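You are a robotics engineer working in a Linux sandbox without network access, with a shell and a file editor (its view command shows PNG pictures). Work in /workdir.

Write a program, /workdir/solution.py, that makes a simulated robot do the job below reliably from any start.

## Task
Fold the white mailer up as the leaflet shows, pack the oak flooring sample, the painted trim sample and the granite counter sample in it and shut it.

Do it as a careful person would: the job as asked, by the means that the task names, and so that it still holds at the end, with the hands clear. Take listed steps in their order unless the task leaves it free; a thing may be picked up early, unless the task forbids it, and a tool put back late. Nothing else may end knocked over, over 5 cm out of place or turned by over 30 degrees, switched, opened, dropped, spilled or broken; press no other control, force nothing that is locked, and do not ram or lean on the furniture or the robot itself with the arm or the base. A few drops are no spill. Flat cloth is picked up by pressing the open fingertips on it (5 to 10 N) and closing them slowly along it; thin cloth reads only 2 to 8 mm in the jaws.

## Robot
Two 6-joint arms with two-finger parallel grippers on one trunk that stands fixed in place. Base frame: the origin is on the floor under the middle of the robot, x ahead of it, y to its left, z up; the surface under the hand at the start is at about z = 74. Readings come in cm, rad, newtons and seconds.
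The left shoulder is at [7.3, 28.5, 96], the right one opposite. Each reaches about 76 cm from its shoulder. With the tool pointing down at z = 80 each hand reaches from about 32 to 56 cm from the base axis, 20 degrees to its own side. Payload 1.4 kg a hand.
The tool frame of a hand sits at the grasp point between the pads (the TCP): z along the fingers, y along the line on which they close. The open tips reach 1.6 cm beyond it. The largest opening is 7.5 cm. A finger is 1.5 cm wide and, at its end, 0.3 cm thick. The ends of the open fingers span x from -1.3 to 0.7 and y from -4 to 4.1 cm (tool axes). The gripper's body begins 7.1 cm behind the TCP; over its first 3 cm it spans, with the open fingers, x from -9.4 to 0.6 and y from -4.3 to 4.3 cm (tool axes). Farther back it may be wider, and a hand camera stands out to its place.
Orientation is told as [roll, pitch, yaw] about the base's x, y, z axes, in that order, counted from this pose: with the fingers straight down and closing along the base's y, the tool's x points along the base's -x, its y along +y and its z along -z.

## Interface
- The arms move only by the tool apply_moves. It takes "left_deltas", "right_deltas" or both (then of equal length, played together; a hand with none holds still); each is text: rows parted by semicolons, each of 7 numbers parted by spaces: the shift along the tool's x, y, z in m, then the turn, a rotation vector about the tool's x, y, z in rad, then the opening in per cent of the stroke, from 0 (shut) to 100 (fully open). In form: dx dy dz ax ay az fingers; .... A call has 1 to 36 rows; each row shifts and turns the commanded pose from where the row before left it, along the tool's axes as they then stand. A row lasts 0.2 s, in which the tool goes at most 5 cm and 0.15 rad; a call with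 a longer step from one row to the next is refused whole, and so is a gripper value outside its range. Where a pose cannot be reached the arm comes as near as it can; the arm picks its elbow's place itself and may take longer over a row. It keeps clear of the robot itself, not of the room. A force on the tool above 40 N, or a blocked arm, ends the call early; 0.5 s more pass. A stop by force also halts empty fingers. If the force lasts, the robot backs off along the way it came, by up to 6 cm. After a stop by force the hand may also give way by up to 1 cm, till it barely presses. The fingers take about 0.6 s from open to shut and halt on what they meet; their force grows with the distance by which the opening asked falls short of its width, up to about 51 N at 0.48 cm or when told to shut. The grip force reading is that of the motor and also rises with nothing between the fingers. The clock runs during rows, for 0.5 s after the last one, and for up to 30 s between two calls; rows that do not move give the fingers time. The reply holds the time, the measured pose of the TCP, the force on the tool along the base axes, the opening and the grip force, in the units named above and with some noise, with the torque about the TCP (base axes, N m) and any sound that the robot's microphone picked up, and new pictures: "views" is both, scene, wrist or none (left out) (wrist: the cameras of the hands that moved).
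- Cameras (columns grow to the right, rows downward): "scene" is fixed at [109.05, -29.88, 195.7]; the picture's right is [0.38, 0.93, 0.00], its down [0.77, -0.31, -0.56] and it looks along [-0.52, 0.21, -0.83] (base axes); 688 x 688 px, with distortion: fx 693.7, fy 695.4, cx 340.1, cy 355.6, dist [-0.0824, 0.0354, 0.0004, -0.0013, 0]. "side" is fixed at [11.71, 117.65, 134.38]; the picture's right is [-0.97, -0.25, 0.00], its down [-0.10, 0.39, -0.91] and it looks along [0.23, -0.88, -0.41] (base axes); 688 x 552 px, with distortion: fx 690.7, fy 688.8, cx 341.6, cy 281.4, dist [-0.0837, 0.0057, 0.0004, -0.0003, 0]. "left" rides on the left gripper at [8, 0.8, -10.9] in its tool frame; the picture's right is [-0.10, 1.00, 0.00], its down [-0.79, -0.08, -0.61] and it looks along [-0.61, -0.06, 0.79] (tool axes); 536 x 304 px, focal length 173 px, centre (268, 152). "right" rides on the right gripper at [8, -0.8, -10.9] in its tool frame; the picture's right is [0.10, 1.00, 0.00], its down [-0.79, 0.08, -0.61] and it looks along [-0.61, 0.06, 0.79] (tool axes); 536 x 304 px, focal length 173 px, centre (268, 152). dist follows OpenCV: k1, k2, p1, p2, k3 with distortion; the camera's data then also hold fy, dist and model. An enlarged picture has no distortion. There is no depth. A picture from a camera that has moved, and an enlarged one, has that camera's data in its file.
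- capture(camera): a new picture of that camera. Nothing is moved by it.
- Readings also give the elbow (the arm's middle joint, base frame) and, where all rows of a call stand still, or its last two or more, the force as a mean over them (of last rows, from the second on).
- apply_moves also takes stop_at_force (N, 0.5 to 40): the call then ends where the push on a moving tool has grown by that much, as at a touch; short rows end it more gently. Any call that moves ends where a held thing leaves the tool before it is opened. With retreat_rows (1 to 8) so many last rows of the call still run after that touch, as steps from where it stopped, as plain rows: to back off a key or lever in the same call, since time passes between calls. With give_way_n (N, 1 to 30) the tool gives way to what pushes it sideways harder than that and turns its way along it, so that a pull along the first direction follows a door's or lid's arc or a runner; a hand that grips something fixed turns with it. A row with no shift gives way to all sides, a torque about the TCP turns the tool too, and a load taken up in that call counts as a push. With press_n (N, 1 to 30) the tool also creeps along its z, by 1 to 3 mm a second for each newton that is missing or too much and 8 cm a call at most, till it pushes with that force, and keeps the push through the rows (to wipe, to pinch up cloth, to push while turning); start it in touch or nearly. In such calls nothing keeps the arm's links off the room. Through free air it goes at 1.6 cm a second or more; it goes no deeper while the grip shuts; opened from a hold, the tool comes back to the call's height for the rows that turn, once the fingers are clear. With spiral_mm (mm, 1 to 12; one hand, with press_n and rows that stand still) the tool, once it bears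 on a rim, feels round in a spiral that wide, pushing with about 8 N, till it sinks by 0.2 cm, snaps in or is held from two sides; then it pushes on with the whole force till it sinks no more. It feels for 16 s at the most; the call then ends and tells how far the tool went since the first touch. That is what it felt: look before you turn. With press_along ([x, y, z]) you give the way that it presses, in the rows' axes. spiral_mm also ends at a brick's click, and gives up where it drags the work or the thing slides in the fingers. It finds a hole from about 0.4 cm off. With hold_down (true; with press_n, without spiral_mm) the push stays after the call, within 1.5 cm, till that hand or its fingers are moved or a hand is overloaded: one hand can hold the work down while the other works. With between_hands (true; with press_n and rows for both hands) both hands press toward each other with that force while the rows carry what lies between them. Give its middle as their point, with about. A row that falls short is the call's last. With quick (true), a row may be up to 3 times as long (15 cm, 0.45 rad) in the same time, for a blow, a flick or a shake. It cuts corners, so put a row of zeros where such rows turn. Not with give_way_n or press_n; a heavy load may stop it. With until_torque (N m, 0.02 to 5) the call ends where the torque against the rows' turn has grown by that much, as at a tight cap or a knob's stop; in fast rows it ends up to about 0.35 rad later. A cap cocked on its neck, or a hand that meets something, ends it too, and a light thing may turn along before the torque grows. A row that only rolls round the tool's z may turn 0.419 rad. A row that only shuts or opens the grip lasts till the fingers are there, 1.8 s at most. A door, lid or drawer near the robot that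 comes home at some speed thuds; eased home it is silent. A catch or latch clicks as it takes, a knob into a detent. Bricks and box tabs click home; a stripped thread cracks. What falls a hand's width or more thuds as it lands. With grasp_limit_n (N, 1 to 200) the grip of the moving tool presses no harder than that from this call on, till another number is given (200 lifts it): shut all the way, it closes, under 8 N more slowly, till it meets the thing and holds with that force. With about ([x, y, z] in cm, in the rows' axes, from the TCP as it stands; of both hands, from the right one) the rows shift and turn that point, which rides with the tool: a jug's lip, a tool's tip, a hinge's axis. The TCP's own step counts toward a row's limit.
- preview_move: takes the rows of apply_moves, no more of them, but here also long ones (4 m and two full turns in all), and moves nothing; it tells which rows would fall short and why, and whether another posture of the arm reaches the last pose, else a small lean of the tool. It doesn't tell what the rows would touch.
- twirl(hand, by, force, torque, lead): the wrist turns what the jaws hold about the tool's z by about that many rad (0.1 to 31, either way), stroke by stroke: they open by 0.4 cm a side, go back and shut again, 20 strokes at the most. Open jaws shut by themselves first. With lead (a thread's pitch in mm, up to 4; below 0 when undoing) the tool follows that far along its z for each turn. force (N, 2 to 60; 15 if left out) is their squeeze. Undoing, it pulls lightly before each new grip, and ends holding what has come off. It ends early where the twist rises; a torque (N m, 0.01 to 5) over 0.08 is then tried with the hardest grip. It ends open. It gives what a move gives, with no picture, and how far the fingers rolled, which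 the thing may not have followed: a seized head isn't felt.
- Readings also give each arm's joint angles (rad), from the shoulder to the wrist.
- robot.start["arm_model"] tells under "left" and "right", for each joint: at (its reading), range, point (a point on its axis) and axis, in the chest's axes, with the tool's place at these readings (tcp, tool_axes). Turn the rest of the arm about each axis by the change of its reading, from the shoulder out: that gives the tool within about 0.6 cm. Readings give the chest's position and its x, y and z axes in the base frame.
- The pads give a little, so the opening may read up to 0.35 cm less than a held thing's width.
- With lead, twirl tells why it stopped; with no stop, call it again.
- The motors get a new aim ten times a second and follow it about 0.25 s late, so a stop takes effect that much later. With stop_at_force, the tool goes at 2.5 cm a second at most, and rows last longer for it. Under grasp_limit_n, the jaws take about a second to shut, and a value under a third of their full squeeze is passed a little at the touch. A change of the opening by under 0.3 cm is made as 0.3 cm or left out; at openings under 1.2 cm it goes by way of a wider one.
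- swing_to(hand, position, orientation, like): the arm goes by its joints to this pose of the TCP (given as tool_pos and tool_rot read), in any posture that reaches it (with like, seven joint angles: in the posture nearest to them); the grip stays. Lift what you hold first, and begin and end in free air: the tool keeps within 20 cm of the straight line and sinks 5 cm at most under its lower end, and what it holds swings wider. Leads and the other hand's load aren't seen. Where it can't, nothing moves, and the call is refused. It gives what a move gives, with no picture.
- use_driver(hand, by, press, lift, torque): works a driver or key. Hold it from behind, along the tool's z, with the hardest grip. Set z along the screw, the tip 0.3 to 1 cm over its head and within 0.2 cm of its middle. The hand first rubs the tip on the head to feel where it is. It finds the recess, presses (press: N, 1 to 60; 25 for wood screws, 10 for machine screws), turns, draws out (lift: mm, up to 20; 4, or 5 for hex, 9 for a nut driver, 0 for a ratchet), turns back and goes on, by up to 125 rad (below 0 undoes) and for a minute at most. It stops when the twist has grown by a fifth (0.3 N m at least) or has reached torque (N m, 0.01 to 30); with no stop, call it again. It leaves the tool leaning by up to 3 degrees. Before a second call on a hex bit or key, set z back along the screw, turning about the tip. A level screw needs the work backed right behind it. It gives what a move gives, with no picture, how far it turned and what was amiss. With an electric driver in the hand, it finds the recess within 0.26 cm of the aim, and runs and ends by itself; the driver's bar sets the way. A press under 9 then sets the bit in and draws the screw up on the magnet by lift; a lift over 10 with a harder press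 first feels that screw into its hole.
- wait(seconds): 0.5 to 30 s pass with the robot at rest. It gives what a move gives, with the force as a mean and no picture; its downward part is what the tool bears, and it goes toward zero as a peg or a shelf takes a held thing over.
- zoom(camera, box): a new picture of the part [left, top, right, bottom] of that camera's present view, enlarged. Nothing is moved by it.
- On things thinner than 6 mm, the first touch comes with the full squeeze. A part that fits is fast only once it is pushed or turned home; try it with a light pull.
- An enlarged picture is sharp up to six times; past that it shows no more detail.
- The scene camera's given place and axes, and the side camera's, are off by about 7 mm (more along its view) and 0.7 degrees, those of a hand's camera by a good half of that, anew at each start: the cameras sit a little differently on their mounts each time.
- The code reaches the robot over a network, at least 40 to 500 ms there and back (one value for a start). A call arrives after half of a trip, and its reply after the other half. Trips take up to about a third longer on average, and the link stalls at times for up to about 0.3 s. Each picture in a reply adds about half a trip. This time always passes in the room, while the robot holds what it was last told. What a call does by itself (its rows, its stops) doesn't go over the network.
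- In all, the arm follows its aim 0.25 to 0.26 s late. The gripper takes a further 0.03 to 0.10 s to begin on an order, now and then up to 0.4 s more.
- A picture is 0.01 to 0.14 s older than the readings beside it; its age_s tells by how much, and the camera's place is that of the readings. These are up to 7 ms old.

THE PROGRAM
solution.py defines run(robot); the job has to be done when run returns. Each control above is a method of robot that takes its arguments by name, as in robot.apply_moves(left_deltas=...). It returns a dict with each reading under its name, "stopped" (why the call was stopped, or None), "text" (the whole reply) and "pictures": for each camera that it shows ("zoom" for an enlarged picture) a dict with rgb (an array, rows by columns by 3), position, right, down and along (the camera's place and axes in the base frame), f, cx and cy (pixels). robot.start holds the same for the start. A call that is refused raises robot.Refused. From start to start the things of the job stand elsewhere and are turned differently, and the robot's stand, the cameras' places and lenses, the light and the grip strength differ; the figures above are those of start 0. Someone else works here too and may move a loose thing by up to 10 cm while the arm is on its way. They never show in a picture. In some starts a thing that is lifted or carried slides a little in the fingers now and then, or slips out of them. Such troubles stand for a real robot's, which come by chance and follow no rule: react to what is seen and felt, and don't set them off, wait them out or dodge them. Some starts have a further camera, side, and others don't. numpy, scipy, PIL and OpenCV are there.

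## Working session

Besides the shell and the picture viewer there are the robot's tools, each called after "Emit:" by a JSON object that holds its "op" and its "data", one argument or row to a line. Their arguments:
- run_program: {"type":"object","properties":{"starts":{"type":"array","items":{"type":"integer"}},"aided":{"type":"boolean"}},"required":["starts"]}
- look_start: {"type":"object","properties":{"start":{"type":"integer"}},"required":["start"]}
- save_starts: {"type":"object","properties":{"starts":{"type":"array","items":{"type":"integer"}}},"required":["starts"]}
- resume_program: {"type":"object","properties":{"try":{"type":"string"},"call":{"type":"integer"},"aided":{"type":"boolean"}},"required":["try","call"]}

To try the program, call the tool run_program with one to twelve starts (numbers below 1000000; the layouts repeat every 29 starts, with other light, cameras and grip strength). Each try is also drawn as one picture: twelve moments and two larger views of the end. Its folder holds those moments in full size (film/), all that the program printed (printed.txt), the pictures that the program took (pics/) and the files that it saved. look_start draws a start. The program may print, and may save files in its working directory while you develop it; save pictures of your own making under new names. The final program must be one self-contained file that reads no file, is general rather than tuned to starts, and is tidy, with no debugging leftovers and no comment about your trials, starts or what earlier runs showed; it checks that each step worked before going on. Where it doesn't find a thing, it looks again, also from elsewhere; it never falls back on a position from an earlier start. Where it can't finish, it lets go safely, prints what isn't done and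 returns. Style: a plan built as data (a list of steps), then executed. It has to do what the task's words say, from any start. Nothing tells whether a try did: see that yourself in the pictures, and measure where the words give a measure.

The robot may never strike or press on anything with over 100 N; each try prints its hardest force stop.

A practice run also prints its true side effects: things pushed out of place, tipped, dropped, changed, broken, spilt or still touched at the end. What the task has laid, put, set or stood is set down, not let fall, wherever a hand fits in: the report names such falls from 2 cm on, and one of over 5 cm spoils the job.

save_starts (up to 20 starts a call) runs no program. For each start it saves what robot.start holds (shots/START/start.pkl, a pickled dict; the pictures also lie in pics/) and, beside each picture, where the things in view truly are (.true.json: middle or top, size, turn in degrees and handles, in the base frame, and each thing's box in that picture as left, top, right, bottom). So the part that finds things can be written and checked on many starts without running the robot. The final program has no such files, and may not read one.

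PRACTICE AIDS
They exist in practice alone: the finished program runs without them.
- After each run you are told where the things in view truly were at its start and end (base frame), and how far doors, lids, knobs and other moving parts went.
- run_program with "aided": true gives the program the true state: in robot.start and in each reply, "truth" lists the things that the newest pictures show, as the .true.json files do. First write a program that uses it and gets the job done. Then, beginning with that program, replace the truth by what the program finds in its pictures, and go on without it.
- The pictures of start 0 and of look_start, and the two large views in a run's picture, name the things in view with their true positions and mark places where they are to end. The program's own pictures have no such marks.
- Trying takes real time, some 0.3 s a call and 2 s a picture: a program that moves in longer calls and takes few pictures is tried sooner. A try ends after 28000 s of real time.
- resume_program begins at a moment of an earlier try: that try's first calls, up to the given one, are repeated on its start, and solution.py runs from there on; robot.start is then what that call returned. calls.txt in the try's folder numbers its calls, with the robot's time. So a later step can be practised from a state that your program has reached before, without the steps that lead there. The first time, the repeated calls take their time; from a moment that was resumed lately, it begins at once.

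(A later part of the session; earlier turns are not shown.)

Emit:
{"op": "run_program", "data": {
  "starts": [169,170,171,172,173,174,175,176,177,178,179,180],
  "aided": true
}}

```text
start 169: the program ran to its end; ended at 492 s after 359 calls; force stops 0; side effects: none; picture: runs/061_start169/film.png
truly, at the start (base frame, cm): white mailer middle [41.0, 3.7, 74.1], turned -91.0 degrees; oak flooring sample middle [59.3, 35.6, 74.8], turned -178.0 degrees; white mailer inside top [41.4, 3.7, 74.3], turned -91.0 degrees; painted trim sample middle [62.5, -27.6, 74.8], turned 48.0 degrees; granite counter sample middle [37.4, -31.6, 74.8], turned -91.0 degrees; white mailer right front ear middle [32.0, -7.5, 74.1], turned to -0.0 degrees (shut 90.0, open 0.0); white mailer left front ear middle [32.3, 15.3, 74.1], turned to -0.0 degrees (shut 90.0, open 0.0); white mailer right wall top middle [40.7, -13.0, 74.1], turned to 0.0 degrees (shut 90.0, open 0.0); white mailer right outer wall middle [40.8, -9.2, 74.1], turned to -0.0 degrees (shut 90.0, open 0.0); white mailer front wall middle [32.0, 3.9, 74.1], turned to 0.0 degrees (shut 90.0, open 0.0); white mailer right inner wall middle [40.7, -16.9, 74.1], turned to 0.0 degrees (shut 90.0, open 0.0); white mailer left outer wall middle [41.1, 16.6, 74.1], turned to -0.0 degrees (shut 90.0, open 0.0); white mailer left wall top middle [41.2, 20.5, 74.1], turned to 0.0 degrees (shut 90.0, open 0.0); white mailer left inner wall middle [41.2, 24.3, 74.1], turned to 0.0 degrees (shut 90.0, open 0.0); white mailer right back ear middle [49.6, -7.8, 74.1], turned to 0.0 degrees (shut 90.0, open 0.0); white mailer left back ear middle [49.9, 15.0, 74.1], turned to 0.0 degrees (shut 90.0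, open 0.0)
truly, at the end (base frame, cm): white mailer middle [37.6, -0.3, 74.1], turned -93.0 degrees; oak flooring sample middle [38.7, -0.2, 75.1], turned 87.0 degrees; white mailer inside top [38.0, -0.3, 74.3], turned -93.0 degrees; painted trim sample middle [38.3, -0.2, 76.7], turned 86.0 degrees; granite counter sample middle [38.4, -0.3, 78.3], turned 88.0 degrees; white mailer right wall top middle [37.2, -9.3, 81.3], turned to 89.0 degrees (shut 90.0, open 0.0); white mailer left wall top middle [38.1, 8.7, 81.3], turned to 85.6 degrees (shut 90.0, open 0.0); white mailer left front ear middle [35.1, 8.9, 77.6], turned to 89.5 degrees (shut 90.0, open 0.0); white mailer right front ear middle [34.1, -9.1, 77.6], turned to 89.5 degrees (shut 90.0, open 0.0); white mailer right outer wall middle [37.1, -9.6, 77.7], turned to 89.6 degrees (shut 90.0, open 0.0); white mailer left outer wall middle [38.1, 9.0, 77.7], turned to 89.6 degrees (shut 90.0, open 0.0); white mailer right inner wall middle [37.2, -8.9, 77.8], turned to 90.4 degrees (shut 90.0, open 0.0); white mailer left inner wall middle [38.1, 8.3, 77.8], turned to 93.8 degrees (shut 90.0, open 0.0); white mailer right lid wing middle [37.4, -8.3, 78.4], turned to 93.4 degrees (shut 90.0, open 0.0); white mailer left lid wing middle [38.3, 7.6, 78.4], turned to 96.2 degrees (shut 90.0, open 0.0); white mailer right back ear middle [40.1, -9.4, 77.5], turned to 89.5 degrees (shut 90.0, open 0.0)
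truly, parts that move: white mailer right front ear turns from 90 (shut) to 0 (open) degrees: -0 at the start, -73.1 to 90 on the way, 89.5 at the end; white mailer left front ear turns from 90 (shut) to 0 (open) degrees: -0 at the start, -73.1 to 90.1 on the way, 89.5 at the end; white mailer right wall top turns from 90 (shut) to 0 (open) degrees: 0 at the start, 0 to 90.3 on the way, 89 at the end; white mailer right outer wall turns from 90 (shut) to 0 (open) degrees: -0 at the start, -3.5 to 90.4 on the way, 89.6 at the end; white mailer front wall turns from 90 (shut) to 0 (open) degrees: 0 at the start, 0 to 159.8 on the way, 89.3 at the end; white mailer right inner wall turns from 90 (shut) to 0 (open) degrees: 0 at the start, 0 to 128.8 on the way, 90.4 at the end; white mailer left outer wall turns from 90 (shut) to 0 (open) degrees: -0 at the start, -0 to 90.4 on the way, 89.6 at the end; white mailer left wall top turns from 90 (shut) to 0 (open) degrees: 0 at the start, 0 to 86.8 on the way, 85.6 at the end
The mailer is folded, packed and shut.

start 170: the program ran to its end; ended at 646 s after 361 calls; force stops 0; side effects: none; picture: runs/061_start170/film.png
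truly, at the start (base frame, cm): white mailer middle [39.4, 3.9, 74.1], turned -99.0 degrees; oak flooring sample middle [41.2, 39.4, 74.8], turned 143.0 degrees; white mailer inside top [39.8, 3.9, 74.3], turned -99.0 degrees; painted trim sample middle [52.7, -32.2, 74.8], turned 8.0 degrees; granite counter sample middle [55.7, -18.2, 74.8], turned 105.0 degrees; white mailer left front ear middle [32.4, 16.5, 74.1], turned to -0.0 degrees (shut 90.0, open 0.0); white mailer left outer wall middle [41.3, 16.7, 74.1], turned to -0.0 degrees (shut 90.0, open 0.0); white mailer left wall top middle [41.9, 20.5, 74.1], turned to 0.0 degrees (shut 90.0, open 0.0); white mailer left inner wall middle [42.5, 24.3, 74.1], turned to 0.0 degrees (shut 90.0, open 0.0); white mailer front wall middle [30.6, 5.2, 74.1], turned to 0.0 degrees (shut 90.0, open 0.0); white mailer left back ear middle [49.8, 13.9, 74.1], turned to 0.0 degrees (shut 90.0, open 0.0); white mailer back wall middle [48.3, 2.6, 74.1], turned to -0.0 degrees (shut 90.0, open 0.0); white mailer left lid wing middle [58.5, 12.0, 74.1], turned to 0.0 degrees (shut 90.0, open 0.0); white mailer right front ear middle [29.0, -6.0, 74.1], turned to -0.0 degrees (shut 90.0, open 0.0); white mailer right outer wall middle [37.5, -8.8, 74.1], turned to -0.0 degrees (shut 90.0, open 0.0); white mailer lid middle [57.0, 1.3, 74.1], turned to -0.0 degrees (shut 90.0, open 0.0)
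truly, at the end (base frame, cm): white mailer middle [37.8, 0.6, 74.1], turned -92.0 degrees; oak flooring sample middle [38.7, 1.2, 75.1], turned 88.0 degrees; white mailer inside top [38.2, 0.6, 74.3], turned -92.0 degrees; painted trim sample middle [38.2, 0.2, 76.7], turned 88.0 degrees; granite counter sample middle [38.7, 0.3, 78.3], turned -90.0 degrees; white mailer right wall top middle [37.5, -8.4, 81.2], turned to 90.9 degrees (shut 90.0, open 0.0); white mailer left wall top middle [38.0, 9.6, 81.3], turned to 88.9 degrees (shut 90.0, open 0.0); white mailer right front ear middle [34.5, -8.3, 77.6], turned to 89.5 degrees (shut 90.0, open 0.0); white mailer left front ear middle [35.0, 9.7, 77.6], turned to 89.5 degrees (shut 90.0, open 0.0); white mailer right outer wall middle [37.5, -8.8, 77.7], turned to 89.6 degrees (shut 90.0, open 0.0); white mailer left outer wall middle [38.0, 9.9, 77.7], turned to 89.6 degrees (shut 90.0, open 0.0); white mailer right inner wall middle [37.5, -8.0, 77.7], turned to 88.5 degrees (shut 90.0, open 0.0); white mailer right lid wing middle [37.8, -7.4, 78.4], turned to 94.2 degrees (shut 90.0, open 0.0); white mailer left inner wall middle [38.0, 9.2, 77.8], turned to 90.5 degrees (shut 90.0, open 0.0); white mailer left lid wing middle [38.2, 8.7, 78.4], turned to 92.2 degrees (shut 90.0, open 0.0); white mailer right back ear middle [40.5, -8.5, 77.5], turned to 89.5 degrees (shut 90.0, open 0.0)
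truly, parts that move: white mailer left front ear turns from 90 (shut) to 0 (open) degrees: -0 at the start, -73.7 to 90.1 on the way, 89.5 at the end; white mailer left outer wall turns from 90 (shut) to 0 (open) degrees: -0 at the start, -0 to 90.4 on the way, 89.6 at the end; white mailer left wall top turns from 90 (shut) to 0 (open) degrees: 0 at the start, 0 to 90.4 on the way, 88.9 at the end; white mailer left inner wall turns from 90 (shut) to 0 (open) degrees: 0 at the start, 0 to 132.2 on the way, 90.5 at the end; white mailer front wall turns from 90 (shut) to 0 (open) degrees: 0 at the start, 0 to 159.9 on the way, 89.3 at the end; white mailer left back ear turns from 90 (shut) to 0 (open) degrees: 0 at the start, 0 to 90.5 on the way, 89.5 at the end; white mailer back wall turns from 90 (shut) to 0 (open) degrees: -0 at the start, -0 to 91.1 on the way, 91 at the end; white mailer left lid wing turns from 90 (shut) to 0 (open) degrees: 0 at the start, -0.8 to 172 on the way, 92.2 at the end
The mailer is folded, packed and shut.

start 171: the program ran to its end; ended at 542 s after 373 calls; force stops 0; side effects: none; picture: runs/061_start171/film.png
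truly, at the start (base frame, cm): white mailer middle [38.7, 8.5, 74.1], turned -105.0 degrees; oak flooring sample middle [39.5, 41.3, 74.8], turned -145.0 degrees; white mailer inside top [39.1, 8.4, 74.3], turned -105.0 degrees; painted trim sample middle [46.5, -34.6, 74.8], turned -25.0 degrees; granite counter sample middle [49.1, -20.1, 74.8], turned 134.0 degrees; white mailer left front ear middle [33.2, 21.8, 74.1], turned to -0.0 degrees (shut 90.0, open 0.0); white mailer right inner wall middle [33.3, -11.4, 74.1], turned to 0.0 degrees (shut 90.0, open 0.0); white mailer left outer wall middle [42.1, 20.9, 74.1], turned to -0.0 degrees (shut 90.0, open 0.0); white mailer left wall top middle [43.1, 24.7, 74.1], turned to 0.0 degrees (shut 90.0, open 0.0); white mailer right wall top middle [34.3, -7.7, 74.1], turned to 0.0 degrees (shut 90.0, open 0.0); white mailer left inner wall middle [44.1, 28.3, 74.1], turned to 0.0 degrees (shut 90.0, open 0.0); white mailer front wall middle [30.1, 10.8, 74.1], turned to 0.0 degrees (shut 90.0, open 0.0); white mailer right outer wall middle [35.4, -4.0, 74.1], turned to -0.0 degrees (shut 90.0, open 0.0); white mailer right back ear middle [44.2, -4.8, 74.1], turned to 0.0 degrees (shut 90.0, open 0.0); white mailer left back ear middle [50.2, 17.1, 74.1], turned to 0.0 degrees (shut 90.0, open 0.0); white mailer right front ear middle [27.2, -0.2, 74.1], turned to -0.0 degrees (shut 90.0, open 0.0)
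truly, at the end (base frame, cm): white mailer middle [36.4, 1.0, 74.1], turned -85.0 degrees; oak flooring sample middle [37.4, 0.8, 75.1], turned 92.0 degrees; white mailer inside top [36.8, 1.0, 74.3], turned -85.0 degrees; painted trim sample middle [37.2, 0.8, 76.7], turned 92.0 degrees; granite counter sample middle [37.1, 0.5, 78.3], turned -84.0 degrees; white mailer left wall top middle [35.6, 10.0, 81.3], turned to 88.2 degrees (shut 90.0, open 0.0); white mailer right wall top middle [37.1, -8.0, 81.3], turned to 89.2 degrees (shut 90.0, open 0.0); white mailer left front ear middle [32.6, 9.7, 77.6], turned to 89.5 degrees (shut 90.0, open 0.0); white mailer left outer wall middle [35.6, 10.3, 77.7], turned to 89.6 degrees (shut 90.0, open 0.0); white mailer right outer wall middle [37.2, -8.3, 77.7], turned to 89.6 degrees (shut 90.0, open 0.0); white mailer left inner wall middle [35.7, 9.6, 77.8], turned to 91.2 degrees (shut 90.0, open 0.0); white mailer right inner wall middle [37.1, -7.6, 77.8], turned to 90.2 degrees (shut 90.0, open 0.0); white mailer left lid wing middle [35.9, 9.0, 78.4], turned to 93.5 degrees (shut 90.0, open 0.0); white mailer right lid wing middle [37.2, -6.9, 78.4], turned to 94.5 degrees (shut 90.0, open 0.0); white mailer left back ear middle [38.6, 10.2, 77.5], turned to 89.5 degrees (shut 90.0, open 0.0); white mailer right back ear middle [40.1, -7.7, 77.5], turned to 89.5 degrees (shut 90.0, open 0.0)
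truly, parts that move: white mailer left front ear turns from 90 (shut) to 0 (open) degrees: -0 at the start, -72 to 90 on the way, 89.5 at the end; white mailer right inner wall turns from 90 (shut) to 0 (open) degrees: 0 at the start, 0 to 132 on the way, 90.2 at the end; white mailer left outer wall turns from 90 (shut) to 0 (open) degrees: -0 at the start, -0 to 90.4 on the way, 89.6 at the end; white mailer left wall top turns from 90 (shut) to 0 (open) degrees: 0 at the start, 0 to 89.8 on the way, 88.2 at the end; white mailer right wall top turns from 90 (shut) to 0 (open) degrees: 0 at the start, 0 to 90.7 on the way, 89.2 at the end; white mailer left inner wall turns from 90 (shut) to 0 (open) degrees: 0 at the start, 0 to 127.9 on the way, 91.2 at the end; white mailer front wall turns from 90 (shut) to 0 (open) degrees: 0 at the start, 0 to 159.4 on the way, 89.3 at the end; white mailer right outer wall turns from 90 (shut) to 0 (open) degrees: -0 at the start, -3.7 to 90.4 on the way, 89.6 at the end
The mailer is folded, packed and shut.

start 172: the program ran to its end; ended at 530 s after 374 calls; force stops 0; side effects: none; picture: runs/061_start172/film.png
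truly, at the start (base frame, cm): white mailer middle [33.1, 4.4, 74.1], turned -80.0 degrees; oak flooring sample middle [48.4, 39.4, 74.8], turned -161.0 degrees; white mailer inside top [33.5, 4.5, 74.3], turned -80.0 degrees; painted trim sample middle [50.5, -36.0, 74.8], turned 41.0 degrees; granite counter sample middle [52.5, -16.5, 74.8], turned -8.0 degrees; white mailer right wall top middle [36.0, -12.1, 74.1], turned to 0.0 degrees (shut 90.0, open 0.0); white mailer right inner wall middle [36.6, -15.9, 74.1], turned to 0.0 degrees (shut 90.0, open 0.0); white mailer right outer wall middle [35.3, -8.3, 74.1], turned to -0.0 degrees (shut 90.0, open 0.0); white mailer right front ear middle [26.4, -8.3, 74.1], turned to -0.0 degrees (shut 90.0, open 0.0); white mailer right back ear middle [43.7, -5.3, 74.1], turned to 0.0 degrees (shut 90.0, open 0.0); white mailer left outer wall middle [30.9, 17.1, 74.1], turned to -0.0 degrees (shut 90.0, open 0.0); white mailer left wall top middle [30.3, 21.0, 74.1], turned to 0.0 degrees (shut 90.0, open 0.0); white mailer left front ear middle [22.5, 14.1, 74.1], turned to -0.0 degrees (shut 90.0, open 0.0); white mailer front wall middle [24.3, 2.9, 74.1], turned to 0.0 degrees (shut 90.0, open 0.0); white mailer left inner wall middle [29.6, 24.7, 74.1], turned to 0.0 degrees (shut 90.0, open 0.0); white mailer left back ear middle [39.8, 17.2, 74.1], turned to 0.0 degrees (shut 90.0, open 0.0)
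truly, at the end (base frame, cm): white mailer middle [39.1, 2.0, 74.1], turned -93.0 degrees; oak flooring sample middle [39.8, 2.1, 75.1], turned 87.0 degrees; white mailer inside top [39.5, 1.9, 74.3], turned -93.0 degrees; painted trim sample middle [39.4, 1.2, 76.7], turned 88.0 degrees; granite counter sample middle [39.5, 1.2, 78.3], turned 88.0 degrees; white mailer left wall top middle [39.5, 11.0, 81.3], turned to 90.2 degrees (shut 90.0, open 0.0); white mailer right wall top middle [38.7, -7.0, 81.3], turned to 89.4 degrees (shut 90.0, open 0.0); white mailer left front ear middle [36.4, 11.1, 77.6], turned to 89.5 degrees (shut 90.0, open 0.0); white mailer right front ear middle [35.6, -6.9, 77.6], turned to 89.5 degrees (shut 90.0, open 0.0); white mailer left outer wall middle [39.5, 11.3, 77.7], turned to 89.6 degrees (shut 90.0, open 0.0); white mailer right outer wall middle [38.7, -7.4, 77.7], turned to 89.6 degrees (shut 90.0, open 0.0); white mailer left inner wall middle [39.5, 10.6, 77.8], turned to 89.2 degrees (shut 90.0, open 0.0); white mailer right inner wall middle [38.7, -6.7, 77.8], turned to 90.0 degrees (shut 90.0, open 0.0); white mailer left lid wing middle [39.6, 9.9, 78.4], turned to 95.8 degrees (shut 90.0, open 0.0); white mailer right lid wing middle [38.9, -6.1, 78.4], turned to 93.8 degrees (shut 90.0, open 0.0); white mailer right back ear middle [41.6, -7.2, 77.5], turned to 89.5 degrees (shut 90.0, open 0.0)
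truly, parts that move: white mailer right wall top turns from 90 (shut) to 0 (open) degrees: 0 at the start, 0 to 98.6 on the way, 89.4 at the end; white mailer right inner wall turns from 90 (shut) to 0 (open) degrees: 0 at the start, 0 to 103.8 on the way, 90 at the end; white mailer right outer wall turns from 90 (shut) to 0 (open) degrees: -0 at the start, -2.2 to 90.3 on the way, 89.6 at the end; white mailer right front ear turns from 90 (shut) to 0 (open) degrees: -0 at the start, -71.9 to 90 on the way, 89.5 at the end; white mailer right back ear turns from 90 (shut) to 0 (open) degrees: 0 at the start, 0 to 90.8 on the way, 89.5 at the end; white mailer left outer wall turns from 90 (shut) to 0 (open) degrees: -0 at the start, -0 to 90.4 on the way, 89.6 at the end; white mailer left wall top turns from 90 (shut) to 0 (open) degrees: 0 at the start, 0 to 91.5 on the way, 90.2 at the end; white mailer left front ear turns from 90 (shut) to 0 (open) degrees: -0 at the start, -71.9 to 90 on the way, 89.5 at the end
The mailer is folded, packed and shut.

start 173: the program ran to its end; ended at 641 s after 424 calls; force stops 0; side effects: none; picture: runs/061_start173/film.png
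truly, at the start (base frame, cm): white mailer middle [34.7, -6.1, 74.1], turned -115.0 degrees; oak flooring sample middle [43.5, 27.8, 74.8], turned -19.0 degrees; white mailer inside top [35.1, -6.2, 74.3], turned -115.0 degrees; painted trim sample middle [48.1, -52.7, 74.8], turned -165.0 degrees; granite counter sample middle [55.3, -31.8, 74.8], turned 76.0 degrees; white mailer front wall middle [26.6, -2.3, 74.1], turned to 0.0 degrees (shut 90.0, open 0.0); white mailer right wall top middle [27.7, -21.3, 74.1], turned to 0.0 degrees (shut 90.0, open 0.0); white mailer right outer wall middle [29.3, -17.8, 74.1], turned to -0.0 degrees (shut 90.0, open 0.0); white mailer right back ear middle [37.9, -20.1, 74.1], turned to 0.0 degrees (shut 90.0, open 0.0); white mailer right inner wall middle [26.1, -24.8, 74.1], turned to 0.0 degrees (shut 90.0, open 0.0); white mailer left front ear middle [31.4, 8.0, 74.1], turned to -0.0 degrees (shut 90.0, open 0.0); white mailer left outer wall middle [40.1, 5.7, 74.1], turned to -0.0 degrees (shut 90.0, open 0.0); white mailer right lid wing middle [46.3, -23.3, 74.1], turned to 0.0 degrees (shut 90.0, open 0.0); white mailer right front ear middle [21.9, -12.7, 74.1], turned to -0.0 degrees (shut 90.0, open 0.0); white mailer left wall top middle [41.7, 9.2, 74.1], turned to 0.0 degrees (shut 90.0, open 0.0); white mailer back wall middle [42.8, -9.8, 74.1], turned to -0.0 degrees (shut 90.0, open 0.0)
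truly, at the end (base frame, cm): white mailer middle [36.6, 0.2, 74.1], turned -95.0 degrees; oak flooring sample middle [37.8, 0.6, 75.1], turned -93.0 degrees; white mailer inside top [37.0, 0.1, 74.3], turned -95.0 degrees; painted trim sample middle [37.6, 0.6, 76.7], turned -95.0 degrees; granite counter sample middle [37.2, -0.2, 78.3], turned 85.0 degrees; white mailer right wall top middle [35.8, -8.8, 81.3], turned to 89.4 degrees (shut 90.0, open 0.0); white mailer left wall top middle [37.4, 9.2, 81.2], turned to 90.7 degrees (shut 90.0, open 0.0); white mailer left front ear middle [34.4, 9.4, 77.6], turned to 89.5 degrees (shut 90.0, open 0.0); white mailer right front ear middle [32.8, -8.5, 77.6], turned to 89.5 degrees (shut 90.0, open 0.0); white mailer right outer wall middle [35.8, -9.1, 77.7], turned to 89.6 degrees (shut 90.0, open 0.0); white mailer left outer wall middle [37.5, 9.5, 77.7], turned to 89.6 degrees (shut 90.0, open 0.0); white mailer right inner wall middle [35.9, -8.4, 77.8], turned to 90.0 degrees (shut 90.0, open 0.0); white mailer left inner wall middle [37.4, 8.8, 77.7], turned to 88.8 degrees (shut 90.0, open 0.0); white mailer right lid wing middle [36.1, -7.9, 78.4], turned to 92.3 degrees (shut 90.0, open 0.0); white mailer left lid wing middle [37.6, 8.3, 78.4], turned to 90.1 degrees (shut 90.0, open 0.0); white mailer right back ear middle [38.7, -9.1, 77.5], turned to 89.5 degrees (shut 90.0, open 0.0)
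truly, parts that move: white mailer front wall turns from 90 (shut) to 0 (open) degrees: 0 at the start, 0 to 158.6 on the way, 89.3 at the end; white mailer right wall top turns from 90 (shut) to 0 (open) degrees: 0 at the start, 0 to 90.8 on the way, 89.4 at the end; white mailer right outer wall turns from 90 (shut) to 0 (open) degrees: -0 at the start, -6.9 to 90.4 on the way, 89.6 at the end; white mailer right back ear turns from 90 (shut) to 0 (open) degrees: 0 at the start, 0 to 94 on the way, 89.5 at the end; white mailer right inner wall turns from 90 (shut) to 0 (open) degrees: 0 at the start, 0 to 131.9 on the way, 90 at the end; white mailer left front ear turns from 90 (shut) to 0 (open) degrees: -0 at the start, -69.1 to 90.5 on the way, 89.5 at the end; white mailer left outer wall turns from 90 (shut) to 0 (open) degrees: -0 at the start, -0 to 90.3 on the way, 89.6 at the end; white mailer right lid wing turns from 90 (shut) to 0 (open) degrees: 0 at the start, -1.3 to 172 on the way, 92.3 at the end
The mailer is folded, packed and shut.

start 174: the program ran to its end; ended at 554 s after 415 calls; force stops 0; side effects: none; picture: runs/061_start174/film.png
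truly, at the start (base frame, cm): white mailer middle [31.9, -15.1, 74.1], turned -69.0 degrees; oak flooring sample middle [43.6, 31.4, 74.8], turned 80.0 degrees; white mailer inside top [32.3, -15.0, 74.3], turned -69.0 degrees; painted trim sample middle [50.5, -41.6, 74.8], turned 10.0 degrees; granite counter sample middle [28.6, -39.9, 74.8], turned 11.0 degrees; white mailer left outer wall middle [27.2, -3.1, 74.1], turned to -0.0 degrees (shut 90.0, open 0.0); white mailer left wall top middle [25.8, 0.5, 74.1], turned to 0.0 degrees (shut 90.0, open 0.0); white mailer right front ear middle [27.9, -28.9, 74.1], turned to -0.0 degrees (shut 90.0, open 0.0); white mailer left inner wall middle [24.4, 4.1, 74.1], turned to 0.0 degrees (shut 90.0, open 0.0); white mailer left front ear middle [19.6, -7.7, 74.1], turned to -0.0 degrees (shut 90.0, open 0.0); white mailer left back ear middle [36.0, -1.3, 74.1], turned to 0.0 degrees (shut 90.0, open 0.0); white mailer front wall middle [23.6, -18.3, 74.1], turned to -0.0 degrees (shut 90.0, open 0.0); white mailer right outer wall middle [36.6, -27.1, 74.1], turned to -0.0 degrees (shut 90.0, open 0.0); white mailer right wall top middle [38.0, -30.7, 74.1], turned to 0.0 degrees (shut 90.0, open 0.0); white mailer right inner wall middle [39.4, -34.3, 74.1], turned to 0.0 degrees (shut 90.0, open 0.0); white mailer back wall middle [40.3, -11.8, 74.1], turned to -0.0 degrees (shut 90.0, open 0.0)
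truly, at the end (base frame, cm): white mailer middle [36.8, -3.7, 74.1], turned -91.0 degrees; oak flooring sample middle [37.6, -3.7, 75.1], turned -94.0 degrees; white mailer inside top [37.2, -3.7, 74.3], turned -91.0 degrees; painted trim sample middle [37.2, -4.4, 76.7], turned 88.0 degrees; granite counter sample middle [37.4, -4.7, 78.3], turned 87.0 degrees; white mailer right wall top middle [36.7, -12.7, 81.3], turned to 89.7 degrees (shut 90.0, open 0.0); white mailer left wall top middle [37.0, 5.3, 81.3], turned to 89.5 degrees (shut 90.0, open 0.0); white mailer right front ear middle [33.6, -12.7, 77.6], turned to 89.5 degrees (shut 90.0, open 0.0); white mailer left front ear middle [33.9, 5.3, 77.6], turned to 89.5 degrees (shut 90.0, open 0.0); white mailer right outer wall middle [36.7, -13.1, 77.7], turned to 89.6 degrees (shut 90.0, open 0.0); white mailer left outer wall middle [37.0, 5.6, 77.7], turned to 89.6 degrees (shut 90.0, open 0.0); white mailer right inner wall middle [36.7, -12.4, 77.8], turned to 89.7 degrees (shut 90.0, open 0.0); white mailer right lid wing middle [36.9, -11.9, 78.4], turned to 91.0 degrees (shut 90.0, open 0.0); white mailer left inner wall middle [37.0, 4.9, 77.8], turned to 89.9 degrees (shut 90.0, open 0.0); white mailer left lid wing middle [37.1, 4.2, 78.4], turned to 95.6 degrees (shut 90.0, open 0.0); white mailer right back ear middle [39.6, -12.8, 77.5], turned to 89.5 degrees (shut 90.0, open 0.0)
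truly, parts that move: white mailer left outer wall turns from 90 (shut) to 0 (open) degrees: -0 at the start, -0 to 90.4 on the way, 89.6 at the end; white mailer left wall top turns from 90 (shut) to 0 (open) degrees: 0 at the start, 0 to 90.8 on the way, 89.5 at the end; white mailer right front ear turns from 90 (shut) to 0 (open) degrees: -0 at the start, -73.1 to 90 on the way, 89.5 at the end; white mailer left inner wall turns from 90 (shut) to 0 (open) degrees: 0 at the start, 0 to 123.2 on the way, 89.9 at the end; white mailer left front ear turns from 90 (shut) to 0 (open) degrees: -0 at the start, -73.1 to 90 on the way, 89.5 at the end; white mailer left back ear turns from 90 (shut) to 0 (open) degrees: 0 at the start, 0 to 91.7 on the way, 89.5 at the end; white mailer front wall turns from 90 (shut) to 0 (open) degrees: -0 at the start, -0 to 159.8 on the way, 89.3 at the end; white mailer right outer wall turns from 90 (shut) to 0 (open) degrees: -0 at the start, -0.4 to 90.3 on the way, 89.6 at the end
The mailer is folded, packed and shut.

start 175: the program ran to its end; ended at 543 s after 415 calls; force stops 0; side effects: none; picture: runs/061_start175/film.png
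truly, at the start (base frame, cm): white mailer middle [27.4, -9.0, 74.1], turned -66.0 degrees; oak flooring sample middle [46.3, 24.0, 74.8], turned -123.0 degrees; white mailer inside top [27.7, -8.8, 74.3], turned -66.0 degrees; painted trim sample middle [50.2, -25.7, 74.8], turned -15.0 degrees; granite counter sample middle [32.2, -36.4, 74.8], turned 12.0 degrees; white mailer left back ear middle [30.9, 5.0, 74.1], turned to 0.0 degrees (shut 90.0, open 0.0); white mailer right inner wall middle [35.6, -27.8, 74.1], turned to 0.0 degrees (shut 90.0, open 0.0); white mailer right wall top middle [34.1, -24.3, 74.1], turned to 0.0 degrees (shut 90.0, open 0.0); white mailer left outer wall middle [22.2, 2.9, 74.1], turned to -0.0 degrees (shut 90.0, open 0.0); white mailer left wall top middle [20.7, 6.4, 74.1], turned to 0.0 degrees (shut 90.0, open 0.0); white mailer right outer wall middle [32.5, -20.8, 74.1], turned to -0.0 degrees (shut 90.0, open 0.0); white mailer left inner wall middle [19.1, 9.9, 74.1], turned to 0.0 degrees (shut 90.0, open 0.0); white mailer right front ear middle [23.9, -22.9, 74.1], turned to -0.0 degrees (shut 90.0, open 0.0); white mailer back wall middle [35.6, -5.4, 74.1], turned to -0.0 degrees (shut 90.0, open 0.0); white mailer left lid wing middle [39.3, 8.0, 74.1], turned to 0.0 degrees (shut 90.0, open 0.0); white mailer left front ear middle [14.7, -2.0, 74.1], turned to -0.0 degrees (shut 90.0, open 0.0)
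truly, at the end (base frame, cm): white mailer middle [38.2, 0.7, 74.1], turned -95.0 degrees; oak flooring sample middle [39.3, 1.0, 75.1], turned 84.0 degrees; white mailer inside top [38.6, 0.6, 74.3], turned -95.0 degrees; painted trim sample middle [38.9, 0.8, 76.7], turned 85.0 degrees; granite counter sample middle [38.7, -0.1, 78.3], turned 86.0 degrees; white mailer left wall top middle [39.0, 9.6, 81.3], turned to 89.5 degrees (shut 90.0, open 0.0); white mailer left front ear middle [35.9, 9.9, 77.6], turned to 89.5 degrees (shut 90.0, open 0.0); white mailer right wall top middle [37.4, -8.3, 81.3], turned to 89.1 degrees (shut 90.0, open 0.0); white mailer left outer wall middle [39.0, 10.0, 77.7], turned to 89.6 degrees (shut 90.0, open 0.0); white mailer right front ear middle [34.4, -8.1, 77.6], turned to 89.5 degrees (shut 90.0, open 0.0); white mailer right outer wall middle [37.4, -8.7, 77.7], turned to 89.6 degrees (shut 90.0, open 0.0); white mailer left inner wall middle [38.9, 9.3, 77.8], turned to 89.9 degrees (shut 90.0, open 0.0); white mailer left lid wing middle [39.1, 8.7, 78.4], turned to 92.3 degrees (shut 90.0, open 0.0); white mailer right inner wall middle [37.5, -8.0, 77.8], turned to 90.3 degrees (shut 90.0, open 0.0); white mailer right lid wing middle [37.7, -7.4, 78.4], turned to 91.9 degrees (shut 90.0, open 0.0); white mailer right back ear middle [40.4, -8.6, 77.5], turned to 89.5 degrees (shut 90.0, open 0.0)
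truly, parts that move: white mailer left back ear turns from 90 (shut) to 0 (open) degrees: 0 at the start, 0 to 91 on the way, 89.5 at the end; white mailer right inner wall turns from 90 (shut) to 0 (open) degrees: 0 at the start, 0 to 124.2 on the way, 90.3 at the end; white mailer right wall top turns from 90 (shut) to 0 (open) degrees: 0 at the start, 0 to 90.4 on the way, 89.1 at the end; white mailer left outer wall turns from 90 (shut) to 0 (open) degrees: -0 at the start, -0 to 90.4 on the way, 89.6 at the end; white mailer left wall top turns from 90 (shut) to 0 (open) degrees: 0 at the start, 0 to 90.8 on the way, 89.5 at the end; white mailer right outer wall turns from 90 (shut) to 0 (open) degrees: -0 at the start, -5.7 to 90.4 on the way, 89.6 at the end; white mailer left inner wall turns from 90 (shut) to 0 (open) degrees: 0 at the start, 0 to 127 on the way, 89.9 at the end; white mailer right front ear turns from 90 (shut) to 0 (open) degrees: -0 at the start, -69.2 to 90 on the way, 89.5 at the end
The mailer is folded, packed and shut.

start 176: the program ran to its end; ended at 652 s after 383 calls; force stops 0; side effects: none; picture: runs/061_start176/film.png
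truly, at the start (base frame, cm): white mailer middle [28.7, -6.6, 74.1], turned -86.0 degrees; oak flooring sample middle [36.5, 26.0, 74.8], turned -110.0 degrees; white mailer inside top [29.1, -6.6, 74.3], turned -86.0 degrees; painted trim sample middle [53.6, -32.1, 74.8], turned 125.0 degrees; granite counter sample middle [46.9, -44.0, 74.8], turned -121.0 degrees; white mailer left outer wall middle [27.8, 6.3, 74.1], turned to -0.0 degrees (shut 90.0, open 0.0); white mailer left front ear middle [19.1, 4.2, 74.1], turned to -0.0 degrees (shut 90.0, open 0.0); white mailer left wall top middle [27.6, 10.1, 74.1], turned to 0.0 degrees (shut 90.0, open 0.0); white mailer left back ear middle [36.7, 5.4, 74.1], turned to 0.0 degrees (shut 90.0, open 0.0); white mailer front wall middle [19.8, -7.2, 74.1], turned to 0.0 degrees (shut 90.0, open 0.0); white mailer left inner wall middle [27.3, 14.0, 74.1], turned to 0.0 degrees (shut 90.0, open 0.0); white mailer back wall middle [37.6, -6.0, 74.1], turned to -0.0 degrees (shut 90.0, open 0.0); white mailer left lid wing middle [45.6, 5.4, 74.1], turned to 0.0 degrees (shut 90.0, open 0.0); white mailer lid middle [46.4, -5.4, 74.1], turned to -0.0 degrees (shut 90.0, open 0.0); white mailer right front ear middle [20.7, -18.6, 74.1], turned to -0.0 degrees (shut 90.0, open 0.0); white mailer right outer wall middle [29.5, -19.5, 74.1], turned to -0.0 degrees (shut 90.0, open 0.0)
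truly, at the end (base frame, cm): white mailer middle [36.1, -3.9, 74.1], turned -89.0 degrees; oak flooring sample middle [36.9, -3.6, 75.1], turned 92.0 degrees; white mailer inside top [36.5, -3.8, 74.3], turned -89.0 degrees; painted trim sample middle [36.7, -4.2, 76.7], turned -89.0 degrees; granite counter sample middle [36.8, -3.9, 78.3], turned -88.0 degrees; white mailer right wall top middle [36.3, -12.9, 81.3], turned to 89.0 degrees (shut 90.0, open 0.0); white mailer left wall top middle [35.9, 5.2, 81.3], turned to 88.8 degrees (shut 90.0, open 0.0); white mailer right front ear middle [33.3, -12.9, 77.6], turned to 89.5 degrees (shut 90.0, open 0.0); white mailer left front ear middle [32.9, 5.1, 77.6], turned to 89.5 degrees (shut 90.0, open 0.0); white mailer left outer wall middle [35.9, 5.5, 77.7], turned to 89.6 degrees (shut 90.0, open 0.0); white mailer right outer wall middle [36.3, -13.2, 77.7], turned to 89.6 degrees (shut 90.0, open 0.0); white mailer left inner wall middle [35.9, 4.8, 77.8], turned to 90.6 degrees (shut 90.0, open 0.0); white mailer right inner wall middle [36.3, -12.5, 77.8], turned to 90.4 degrees (shut 90.0, open 0.0); white mailer right lid wing middle [36.5, -12.0, 78.4], turned to 91.7 degrees (shut 90.0, open 0.0); white mailer left lid wing middle [36.1, 4.1, 78.4], turned to 94.3 degrees (shut 90.0, open 0.0); white mailer left back ear middle [38.8, 5.2, 77.5], turned to 89.5 degrees (shut 90.0, open 0.0)
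truly, parts that move: white mailer left outer wall turns from 90 (shut) to 0 (open) degrees: -0 at the start, -0 to 90.4 on the way, 89.6 at the end; white mailer left front ear turns from 90 (shut) to 0 (open) degrees: -0 at the start, -71.2 to 90 on the way, 89.5 at the end; white mailer left wall top turns from 90 (shut) to 0 (open) degrees: 0 at the start, 0 to 90.4 on the way, 88.8 at the end; white mailer left back ear turns from 90 (shut) to 0 (open) degrees: 0 at the start, 0 to 91.3 on the way, 89.5 at the end; white mailer front wall turns from 90 (shut) to 0 (open) degrees: 0 at the start, 0 to 159.2 on the way, 89.3 at the end; white mailer left inner wall turns from 90 (shut) to 0 (open) degrees: 0 at the start, 0 to 129.1 on the way, 90.6 at the end; white mailer back wall turns from 90 (shut) to 0 (open) degrees: -0 at the start, -0.3 to 91.1 on the way, 91 at the end; white mailer left lid wing turns from 90 (shut) to 0 (open) degrees: 0 at the start, -1.2 to 172 on the way, 94.3 at the end
The mailer is folded, packed and shut.

start 177: the program ran to its end; ended at 513 s after 392 calls; force stops 0; side effects: none; picture: runs/061_start177/film.png
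truly, at the start (base frame, cm): white mailer middle [29.7, 3.5, 74.1], turned -92.0 degrees; oak flooring sample middle [41.0, 31.3, 74.8], turned -123.0 degrees; white mailer inside top [30.1, 3.5, 74.3], turned -92.0 degrees; painted trim sample middle [37.7, -40.0, 74.8], turned -87.0 degrees; granite counter sample middle [48.5, -20.7, 74.8], turned 174.0 degrees; white mailer front wall middle [20.8, 3.8, 74.1], turned to 0.0 degrees (shut 90.0, open 0.0); white mailer left front ear middle [21.4, 15.2, 74.1], turned to -0.0 degrees (shut 90.0, open 0.0); white mailer left outer wall middle [30.2, 16.4, 74.1], turned to -0.0 degrees (shut 90.0, open 0.0); white mailer back wall middle [38.6, 3.1, 74.1], turned to -0.0 degrees (shut 90.0, open 0.0); white mailer right inner wall middle [28.8, -17.1, 74.1], turned to 0.0 degrees (shut 90.0, open 0.0); white mailer right wall top middle [29.0, -13.3, 74.1], turned to 0.0 degrees (shut 90.0, open 0.0); white mailer left wall top middle [30.4, 20.2, 74.1], turned to 0.0 degrees (shut 90.0, open 0.0); white mailer right front ear middle [20.4, -7.5, 74.1], turned to -0.0 degrees (shut 90.0, open 0.0); white mailer left back ear middle [39.0, 14.5, 74.1], turned to 0.0 degrees (shut 90.0, open 0.0); white mailer right outer wall middle [29.2, -9.4, 74.1], turned to -0.0 degrees (shut 90.0, open 0.0); white mailer right back ear middle [38.0, -8.3, 74.1], turned to 0.0 degrees (shut 90.0, open 0.0)
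truly, at the end (base frame, cm): white mailer middle [38.2, 0.8, 74.1], turned -91.0 degrees; oak flooring sample middle [39.1, 0.6, 75.1], turned 91.0 degrees; white mailer inside top [38.6, 0.8, 74.3], turned -91.0 degrees; painted trim sample middle [38.7, 0.9, 76.7], turned 90.0 degrees; granite counter sample middle [38.6, 0.4, 78.3], turned -92.0 degrees; white mailer left wall top middle [38.3, 9.8, 81.3], turned to 89.0 degrees (shut 90.0, open 0.0); white mailer left front ear middle [35.3, 9.8, 77.6], turned to 89.5 degrees (shut 90.0, open 0.0); white mailer right wall top middle [38.1, -8.2, 81.3], turned to 88.3 degrees (shut 90.0, open 0.0); white mailer left outer wall middle [38.4, 10.1, 77.7], turned to 89.6 degrees (shut 90.0, open 0.0); white mailer right front ear middle [35.0, -8.2, 77.6], turned to 89.5 degrees (shut 90.0, open 0.0); white mailer left inner wall middle [38.3, 9.4, 77.8], turned to 90.4 degrees (shut 90.0, open 0.0); white mailer right outer wall middle [38.0, -8.6, 77.7], turned to 89.6 degrees (shut 90.0, open 0.0); white mailer left lid wing middle [38.5, 8.8, 78.4], turned to 93.5 degrees (shut 90.0, open 0.0); white mailer right inner wall middle [38.1, -7.9, 77.8], turned to 91.1 degrees (shut 90.0, open 0.0); white mailer left back ear middle [41.3, 9.7, 77.5], turned to 89.5 degrees (shut 90.0, open 0.0); white mailer right lid wing middle [38.3, -7.2, 78.4], turned to 95.7 degrees (shut 90.0, open 0.0)
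truly, parts that move: white mailer front wall turns from 90 (shut) to 0 (open) degrees: 0 at the start, 0 to 156.2 on the way, 89.3 at the end; white mailer left front ear turns from 90 (shut) to 0 (open) degrees: -0 at the start, -60.9 to 90 on the way, 89.5 at the end; white mailer left outer wall turns from 90 (shut) to 0 (open) degrees: -0 at the start, -0 to 90.4 on the way, 89.6 at the end; white mailer back wall turns from 90 (shut) to 0 (open) degrees: -0 at the start, -0 to 91.1 on the way, 91.1 at the end; white mailer right inner wall turns from 90 (shut) to 0 (open) degrees: 0 at the start, 0 to 132.5 on the way, 91.1 at the end; white mailer right wall top turns from 90 (shut) to 0 (open) degrees: 0 at the start, 0 to 89.7 on the way, 88.3 at the end; white mailer left wall top turns from 90 (shut) to 0 (open) degrees: 0 at the start, 0 to 90.4 on the way, 89 at the end; white mailer right front ear turns from 90 (shut) to 0 (open) degrees: -0 at the start, -60.9 to 90 on the way, 89.5 at the end
The mailer is folded, packed and shut.

start 178: the program ran to its end; ended at 531 s after 382 calls; force stops 0; side effects: none; picture: runs/061_start178/film.png
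truly, at the start (base frame, cm): white mailer middle [31.4, -7.4, 74.1], turned -97.0 degrees; oak flooring sample middle [32.7, 26.5, 74.8], turned -154.0 degrees; white mailer inside top [31.8, -7.4, 74.3], turned -97.0 degrees; painted trim sample middle [50.1, -46.2, 74.8], turned -136.0 degrees; granite counter sample middle [27.5, -42.5, 74.8], turned 122.0 degrees; white mailer front wall middle [22.5, -6.3, 74.1], turned to 0.0 degrees (shut 90.0, open 0.0); white mailer left front ear middle [24.0, 5.0, 74.1], turned to -0.0 degrees (shut 90.0, open 0.0); white mailer left outer wall middle [32.9, 5.4, 74.1], turned to -0.0 degrees (shut 90.0, open 0.0); white mailer right inner wall middle [28.9, -27.9, 74.1], turned to 0.0 degrees (shut 90.0, open 0.0); white mailer left wall top middle [33.4, 9.3, 74.1], turned to 0.0 degrees (shut 90.0, open 0.0); white mailer right wall top middle [29.4, -24.1, 74.1], turned to 0.0 degrees (shut 90.0, open 0.0); white mailer left back ear middle [41.5, 2.9, 74.1], turned to 0.0 degrees (shut 90.0, open 0.0); white mailer back wall middle [40.3, -8.5, 74.1], turned to -0.0 degrees (shut 90.0, open 0.0); white mailer left inner wall middle [33.9, 13.1, 74.1], turned to 0.0 degrees (shut 90.0, open 0.0); white mailer right front ear middle [21.3, -17.7, 74.1], turned to -0.0 degrees (shut 90.0, open 0.0); white mailer right outer wall middle [29.9, -20.2, 74.1], turned to -0.0 degrees (shut 90.0, open 0.0)
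truly, at the end (base frame, cm): white mailer middle [36.7, -3.7, 74.1], turned -88.0 degrees; oak flooring sample middle [37.5, -3.2, 75.1], turned 90.0 degrees; white mailer inside top [37.1, -3.7, 74.3], turned -88.0 degrees; painted trim sample middle [36.9, -4.4, 76.7], turned -86.0 degrees; granite counter sample middle [37.0, -4.2, 78.3], turned -86.0 degrees; white mailer right wall top middle [37.0, -12.7, 81.3], turned to 88.8 degrees (shut 90.0, open 0.0); white mailer left wall top middle [36.4, 5.4, 81.3], turned to 88.6 degrees (shut 90.0, open 0.0); white mailer right front ear middle [33.9, -12.8, 77.6], turned to 89.5 degrees (shut 90.0, open 0.0); white mailer left front ear middle [33.4, 5.3, 77.6], turned to 89.5 degrees (shut 90.0, open 0.0); white mailer right outer wall middle [37.0, -13.0, 77.7], turned to 89.6 degrees (shut 90.0, open 0.0); white mailer left outer wall middle [36.4, 5.7, 77.7], turned to 89.6 degrees (shut 90.0, open 0.0); white mailer right inner wall middle [36.9, -12.3, 77.8], turned to 90.7 degrees (shut 90.0, open 0.0); white mailer right lid wing middle [37.1, -11.6, 78.4], turned to 94.5 degrees (shut 90.0, open 0.0); white mailer left inner wall middle [36.4, 5.0, 77.8], turned to 90.8 degrees (shut 90.0, open 0.0); white mailer left lid wing middle [36.6, 4.3, 78.4], turned to 94.7 degrees (shut 90.0, open 0.0); white mailer right back ear middle [39.9, -12.6, 77.5], turned to 89.5 degrees (shut 90.0, open 0.0)
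truly, parts that move: white mailer front wall turns from 90 (shut) to 0 (open) degrees: 0 at the start, 0 to 159.9 on the way, 89.3 at the end; white mailer left front ear turns from 90 (shut) to 0 (open) degrees: -0 at the start, -73.5 to 90.3 on the way, 89.5 at the end; white mailer left outer wall turns from 90 (shut) to 0 (open) degrees: -0 at the start, -0 to 90.3 on the way, 89.6 at the end; white mailer right inner wall turns from 90 (shut) to 0 (open) degrees: 0 at the start, 0 to 130.1 on the way, 90.7 at the end; white mailer left wall top turns from 90 (shut) to 0 (open) degrees: 0 at the start, 0 to 89.9 on the way, 88.6 at the end; white mailer right wall top turns from 90 (shut) to 0 (open) degrees: 0 at the start, 0 to 90 on the way, 88.8 at the end; white mailer left back ear turns from 90 (shut) to 0 (open) degrees: 0 at the start, 0 to 93.1 on the way, 89.5 at the end; white mailer back wall turns from 90 (shut) to 0 (open) degrees: -0 at the start, -0.2 to 91.1 on the way, 91 at the end
The mailer is folded, packed and shut.

start 179: the program ran to its end; ended at 679 s after 379 calls; force stops 0; side effects: none; picture: runs/061_start179/film.png
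truly, at the start (base frame, cm): white mailer middle [41.1, -4.9, 74.1], turned -109.0 degrees; oak flooring sample middle [59.5, 29.6, 74.8], turned 101.0 degrees; white mailer inside top [41.5, -5.0, 74.3], turned -109.0 degrees; painted trim sample middle [56.8, -31.6, 74.8], turned 44.0 degrees; granite counter sample middle [40.5, -33.6, 74.8], turned 28.0 degrees; white mailer front wall middle [32.7, -2.0, 74.1], turned to -0.0 degrees (shut 90.0, open 0.0); white mailer left front ear middle [36.5, 8.7, 74.1], turned to -0.0 degrees (shut 90.0, open 0.0); white mailer right inner wall middle [34.4, -24.4, 74.1], turned to 0.0 degrees (shut 90.0, open 0.0); white mailer right wall top middle [35.6, -20.8, 74.1], turned to 0.0 degrees (shut 90.0, open 0.0); white mailer right outer wall middle [36.9, -17.1, 74.1], turned to -0.0 degrees (shut 90.0, open 0.0); white mailer right front ear middle [29.1, -12.8, 74.1], turned to -0.0 degrees (shut 90.0, open 0.0); white mailer left outer wall middle [45.4, 7.3, 74.1], turned to -0.0 degrees (shut 90.0, open 0.0); white mailer right back ear middle [45.7, -18.6, 74.1], turned to 0.0 degrees (shut 90.0, open 0.0); white mailer left wall top middle [46.6, 10.9, 74.1], turned to 0.0 degrees (shut 90.0, open 0.0); white mailer left inner wall middle [47.9, 14.6, 74.1], turned to 0.0 degrees (shut 90.0, open 0.0); white mailer right lid wing middle [54.3, -20.9, 74.1], turned to 0.0 degrees (shut 90.0, open 0.0)
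truly, at the end (base frame, cm): white mailer middle [37.8, 0.1, 74.1], turned -90.0 degrees; oak flooring sample middle [37.8, -0.3, 75.1], turned 93.0 degrees; white mailer inside top [38.2, 0.1, 74.3], turned -90.0 degrees; painted trim sample middle [38.3, 0.0, 76.7], turned 89.0 degrees; granite counter sample middle [38.5, 0.1, 78.3], turned 90.0 degrees; white mailer left wall top middle [37.8, 9.1, 81.3], turned to 89.5 degrees (shut 90.0, open 0.0); white mailer right wall top middle [37.8, -8.9, 81.3], turned to 87.5 degrees (shut 90.0, open 0.0); white mailer left front ear middle [34.7, 9.1, 77.6], turned to 89.5 degrees (shut 90.0, open 0.0); white mailer right front ear middle [34.7, -8.9, 77.6], turned to 89.5 degrees (shut 90.0, open 0.0); white mailer left outer wall middle [37.8, 9.5, 77.7], turned to 89.6 degrees (shut 90.0, open 0.0); white mailer right outer wall middle [37.8, -9.2, 77.7], turned to 89.6 degrees (shut 90.0, open 0.0); white mailer left inner wall middle [37.8, 8.7, 77.8], turned to 89.9 degrees (shut 90.0, open 0.0); white mailer left lid wing middle [37.9, 8.3, 78.4], turned to 89.2 degrees (shut 90.0, open 0.0); white mailer right inner wall middle [37.8, -8.5, 77.8], turned to 92.0 degrees (shut 90.0, open 0.0); white mailer right lid wing middle [38.0, -7.9, 78.4], turned to 94.6 degrees (shut 90.0, open 0.0); white mailer left back ear middle [40.7, 9.1, 77.5], turned to 89.5 degrees (shut 90.0, open 0.0)
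truly, parts that move: white mailer front wall turns from 90 (shut) to 0 (open) degrees: -0 at the start, -0 to 159.3 on the way, 89.3 at the end; white mailer left front ear turns from 90 (shut) to 0 (open) degrees: -0 at the start, -71.6 to 90 on the way, 89.5 at the end; white mailer right inner wall turns from 90 (shut) to 0 (open) degrees: 0 at the start, 0 to 129.5 on the way, 92 at the end; white mailer right wall top turns from 90 (shut) to 0 (open) degrees: 0 at the start, 0 to 88.8 on the way, 87.5 at the end; white mailer right outer wall turns from 90 (shut) to 0 (open) degrees: -0 at the start, -3.8 to 90.4 on the way, 89.6 at the end; white mailer right front ear turns from 90 (shut) to 0 (open) degrees: -0 at the start, -71.6 to 90 on the way, 89.5 at the end; white mailer left outer wall turns from 90 (shut) to 0 (open) degrees: -0 at the start, -0 to 90.3 on the way, 89.6 at the end; white mailer right back ear turns from 90 (shut) to 0 (open) degrees: 0 at the start, 0 to 90.9 on the way, 89.5 at the end
The mailer is folded, packed and shut.

start 180: the program ran to its end; ended at 611 s after 370 calls; force stops 0; side effects: none; picture: runs/061_start180/film.png
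truly, at the start (base frame, cm): white mailer middle [46.6, -1.5, 74.1], turned -125.0 degrees; oak flooring sample middle [53.6, 33.5, 74.8], turned -72.0 degrees; white mailer inside top [46.9, -1.7, 74.3], turned -125.0 degrees; painted trim sample middle [53.8, -38.3, 74.8], turned 93.0 degrees; granite counter sample middle [33.0, -34.3, 74.8], turned -163.0 degrees; white mailer right inner wall middle [34.9, -18.4, 74.1], turned to 0.0 degrees (shut 90.0, open 0.0); white mailer right wall top middle [37.0, -15.3, 74.1], turned to 0.0 degrees (shut 90.0, open 0.0); white mailer right outer wall middle [39.3, -12.1, 74.1], turned to -0.0 degrees (shut 90.0, open 0.0); white mailer front wall middle [39.3, 3.6, 74.1], turned to 0.0 degrees (shut 90.0, open 0.0); white mailer right back ear middle [47.4, -15.9, 74.1], turned to 0.0 degrees (shut 90.0, open 0.0); white mailer right front ear middle [32.9, -5.8, 74.1], turned to -0.0 degrees (shut 90.0, open 0.0); white mailer left front ear middle [45.9, 12.9, 74.1], turned to -0.0 degrees (shut 90.0, open 0.0); white mailer right lid wing middle [55.0, -20.5, 74.1], turned to 0.0 degrees (shut 90.0, open 0.0); white mailer back wall middle [54.0, -6.6, 74.1], turned to -0.0 degrees (shut 90.0, open 0.0); white mailer left outer wall middle [54.0, 9.1, 74.1], turned to -0.0 degrees (shut 90.0, open 0.0); white mailer left wall top middle [56.2, 12.3, 74.1], turned to 0.0 degrees (shut 90.0, open 0.0)
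truly, at the end (base frame, cm): white mailer middle [38.1, 0.4, 74.1], turned -90.0 degrees; oak flooring sample middle [39.0, 1.0, 75.1], turned -91.0 degrees; white mailer inside top [38.5, 0.4, 74.3], turned -90.0 degrees; painted trim sample middle [38.7, 0.6, 76.7], turned -89.0 degrees; granite counter sample middle [38.8, 0.5, 78.3], turned -90.0 degrees; white mailer left wall top middle [38.0, 9.4, 81.3], turned to 89.9 degrees (shut 90.0, open 0.0); white mailer right wall top middle [38.2, -8.6, 81.3], turned to 83.6 degrees (shut 90.0, open 0.0); white mailer left front ear middle [35.0, 9.4, 77.6], turned to 89.5 degrees (shut 90.0, open 0.0); white mailer right front ear middle [35.1, -8.6, 77.6], turned to 89.5 degrees (shut 90.0, open 0.0); white mailer left outer wall middle [38.0, 9.7, 77.7], turned to 89.6 degrees (shut 90.0, open 0.0); white mailer right outer wall middle [38.2, -9.0, 77.7], turned to 89.6 degrees (shut 90.0, open 0.0); white mailer left inner wall middle [38.0, 9.0, 77.8], turned to 89.5 degrees (shut 90.0, open 0.0); white mailer right inner wall middle [38.2, -8.3, 77.8], turned to 95.8 degrees (shut 90.0, open 0.0); white mailer left lid wing middle [38.2, 8.5, 78.4], turned to 92.8 degrees (shut 90.0, open 0.0); white mailer right lid wing middle [38.4, -7.7, 78.4], turned to 92.7 degrees (shut 90.0, open 0.0); white mailer left back ear middle [41.0, 9.4, 77.5], turned to 89.5 degrees (shut 90.0, open 0.0)
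truly, parts that move: white mailer right inner wall turns from 90 (shut) to 0 (open) degrees: 0 at the start, 0 to 132.6 on the way, 95.8 at the end; white mailer right wall top turns from 90 (shut) to 0 (open) degrees: 0 at the start, 0 to 84.8 on the way, 83.6 at the end; white mailer right outer wall turns from 90 (shut) to 0 (open) degrees: -0 at the start, -3.3 to 90.4 on the way, 89.6 at the end; white mailer front wall turns from 90 (shut) to 0 (open) degrees: 0 at the start, 0 to 160 on the way, 89.3 at the end; white mailer right back ear turns from 90 (shut) to 0 (open) degrees: 0 at the start, 0 to 92.1 on the way, 89.5 at the end; white mailer right front ear turns from 90 (shut) to 0 (open) degrees: -0 at the start, -74 to 90.1 on the way, 89.5 at the end; white mailer left front ear turns from 90 (shut) to 0 (open) degrees: -0 at the start, -74 to 90 on the way, 89.5 at the end; white mailer right lid wing turns from 90 (shut) to 0 (open) degrees: 0 at the start, -1.3 to 172 on the way, 92.7 at the end
The mailer is folded, packed and shut.
```

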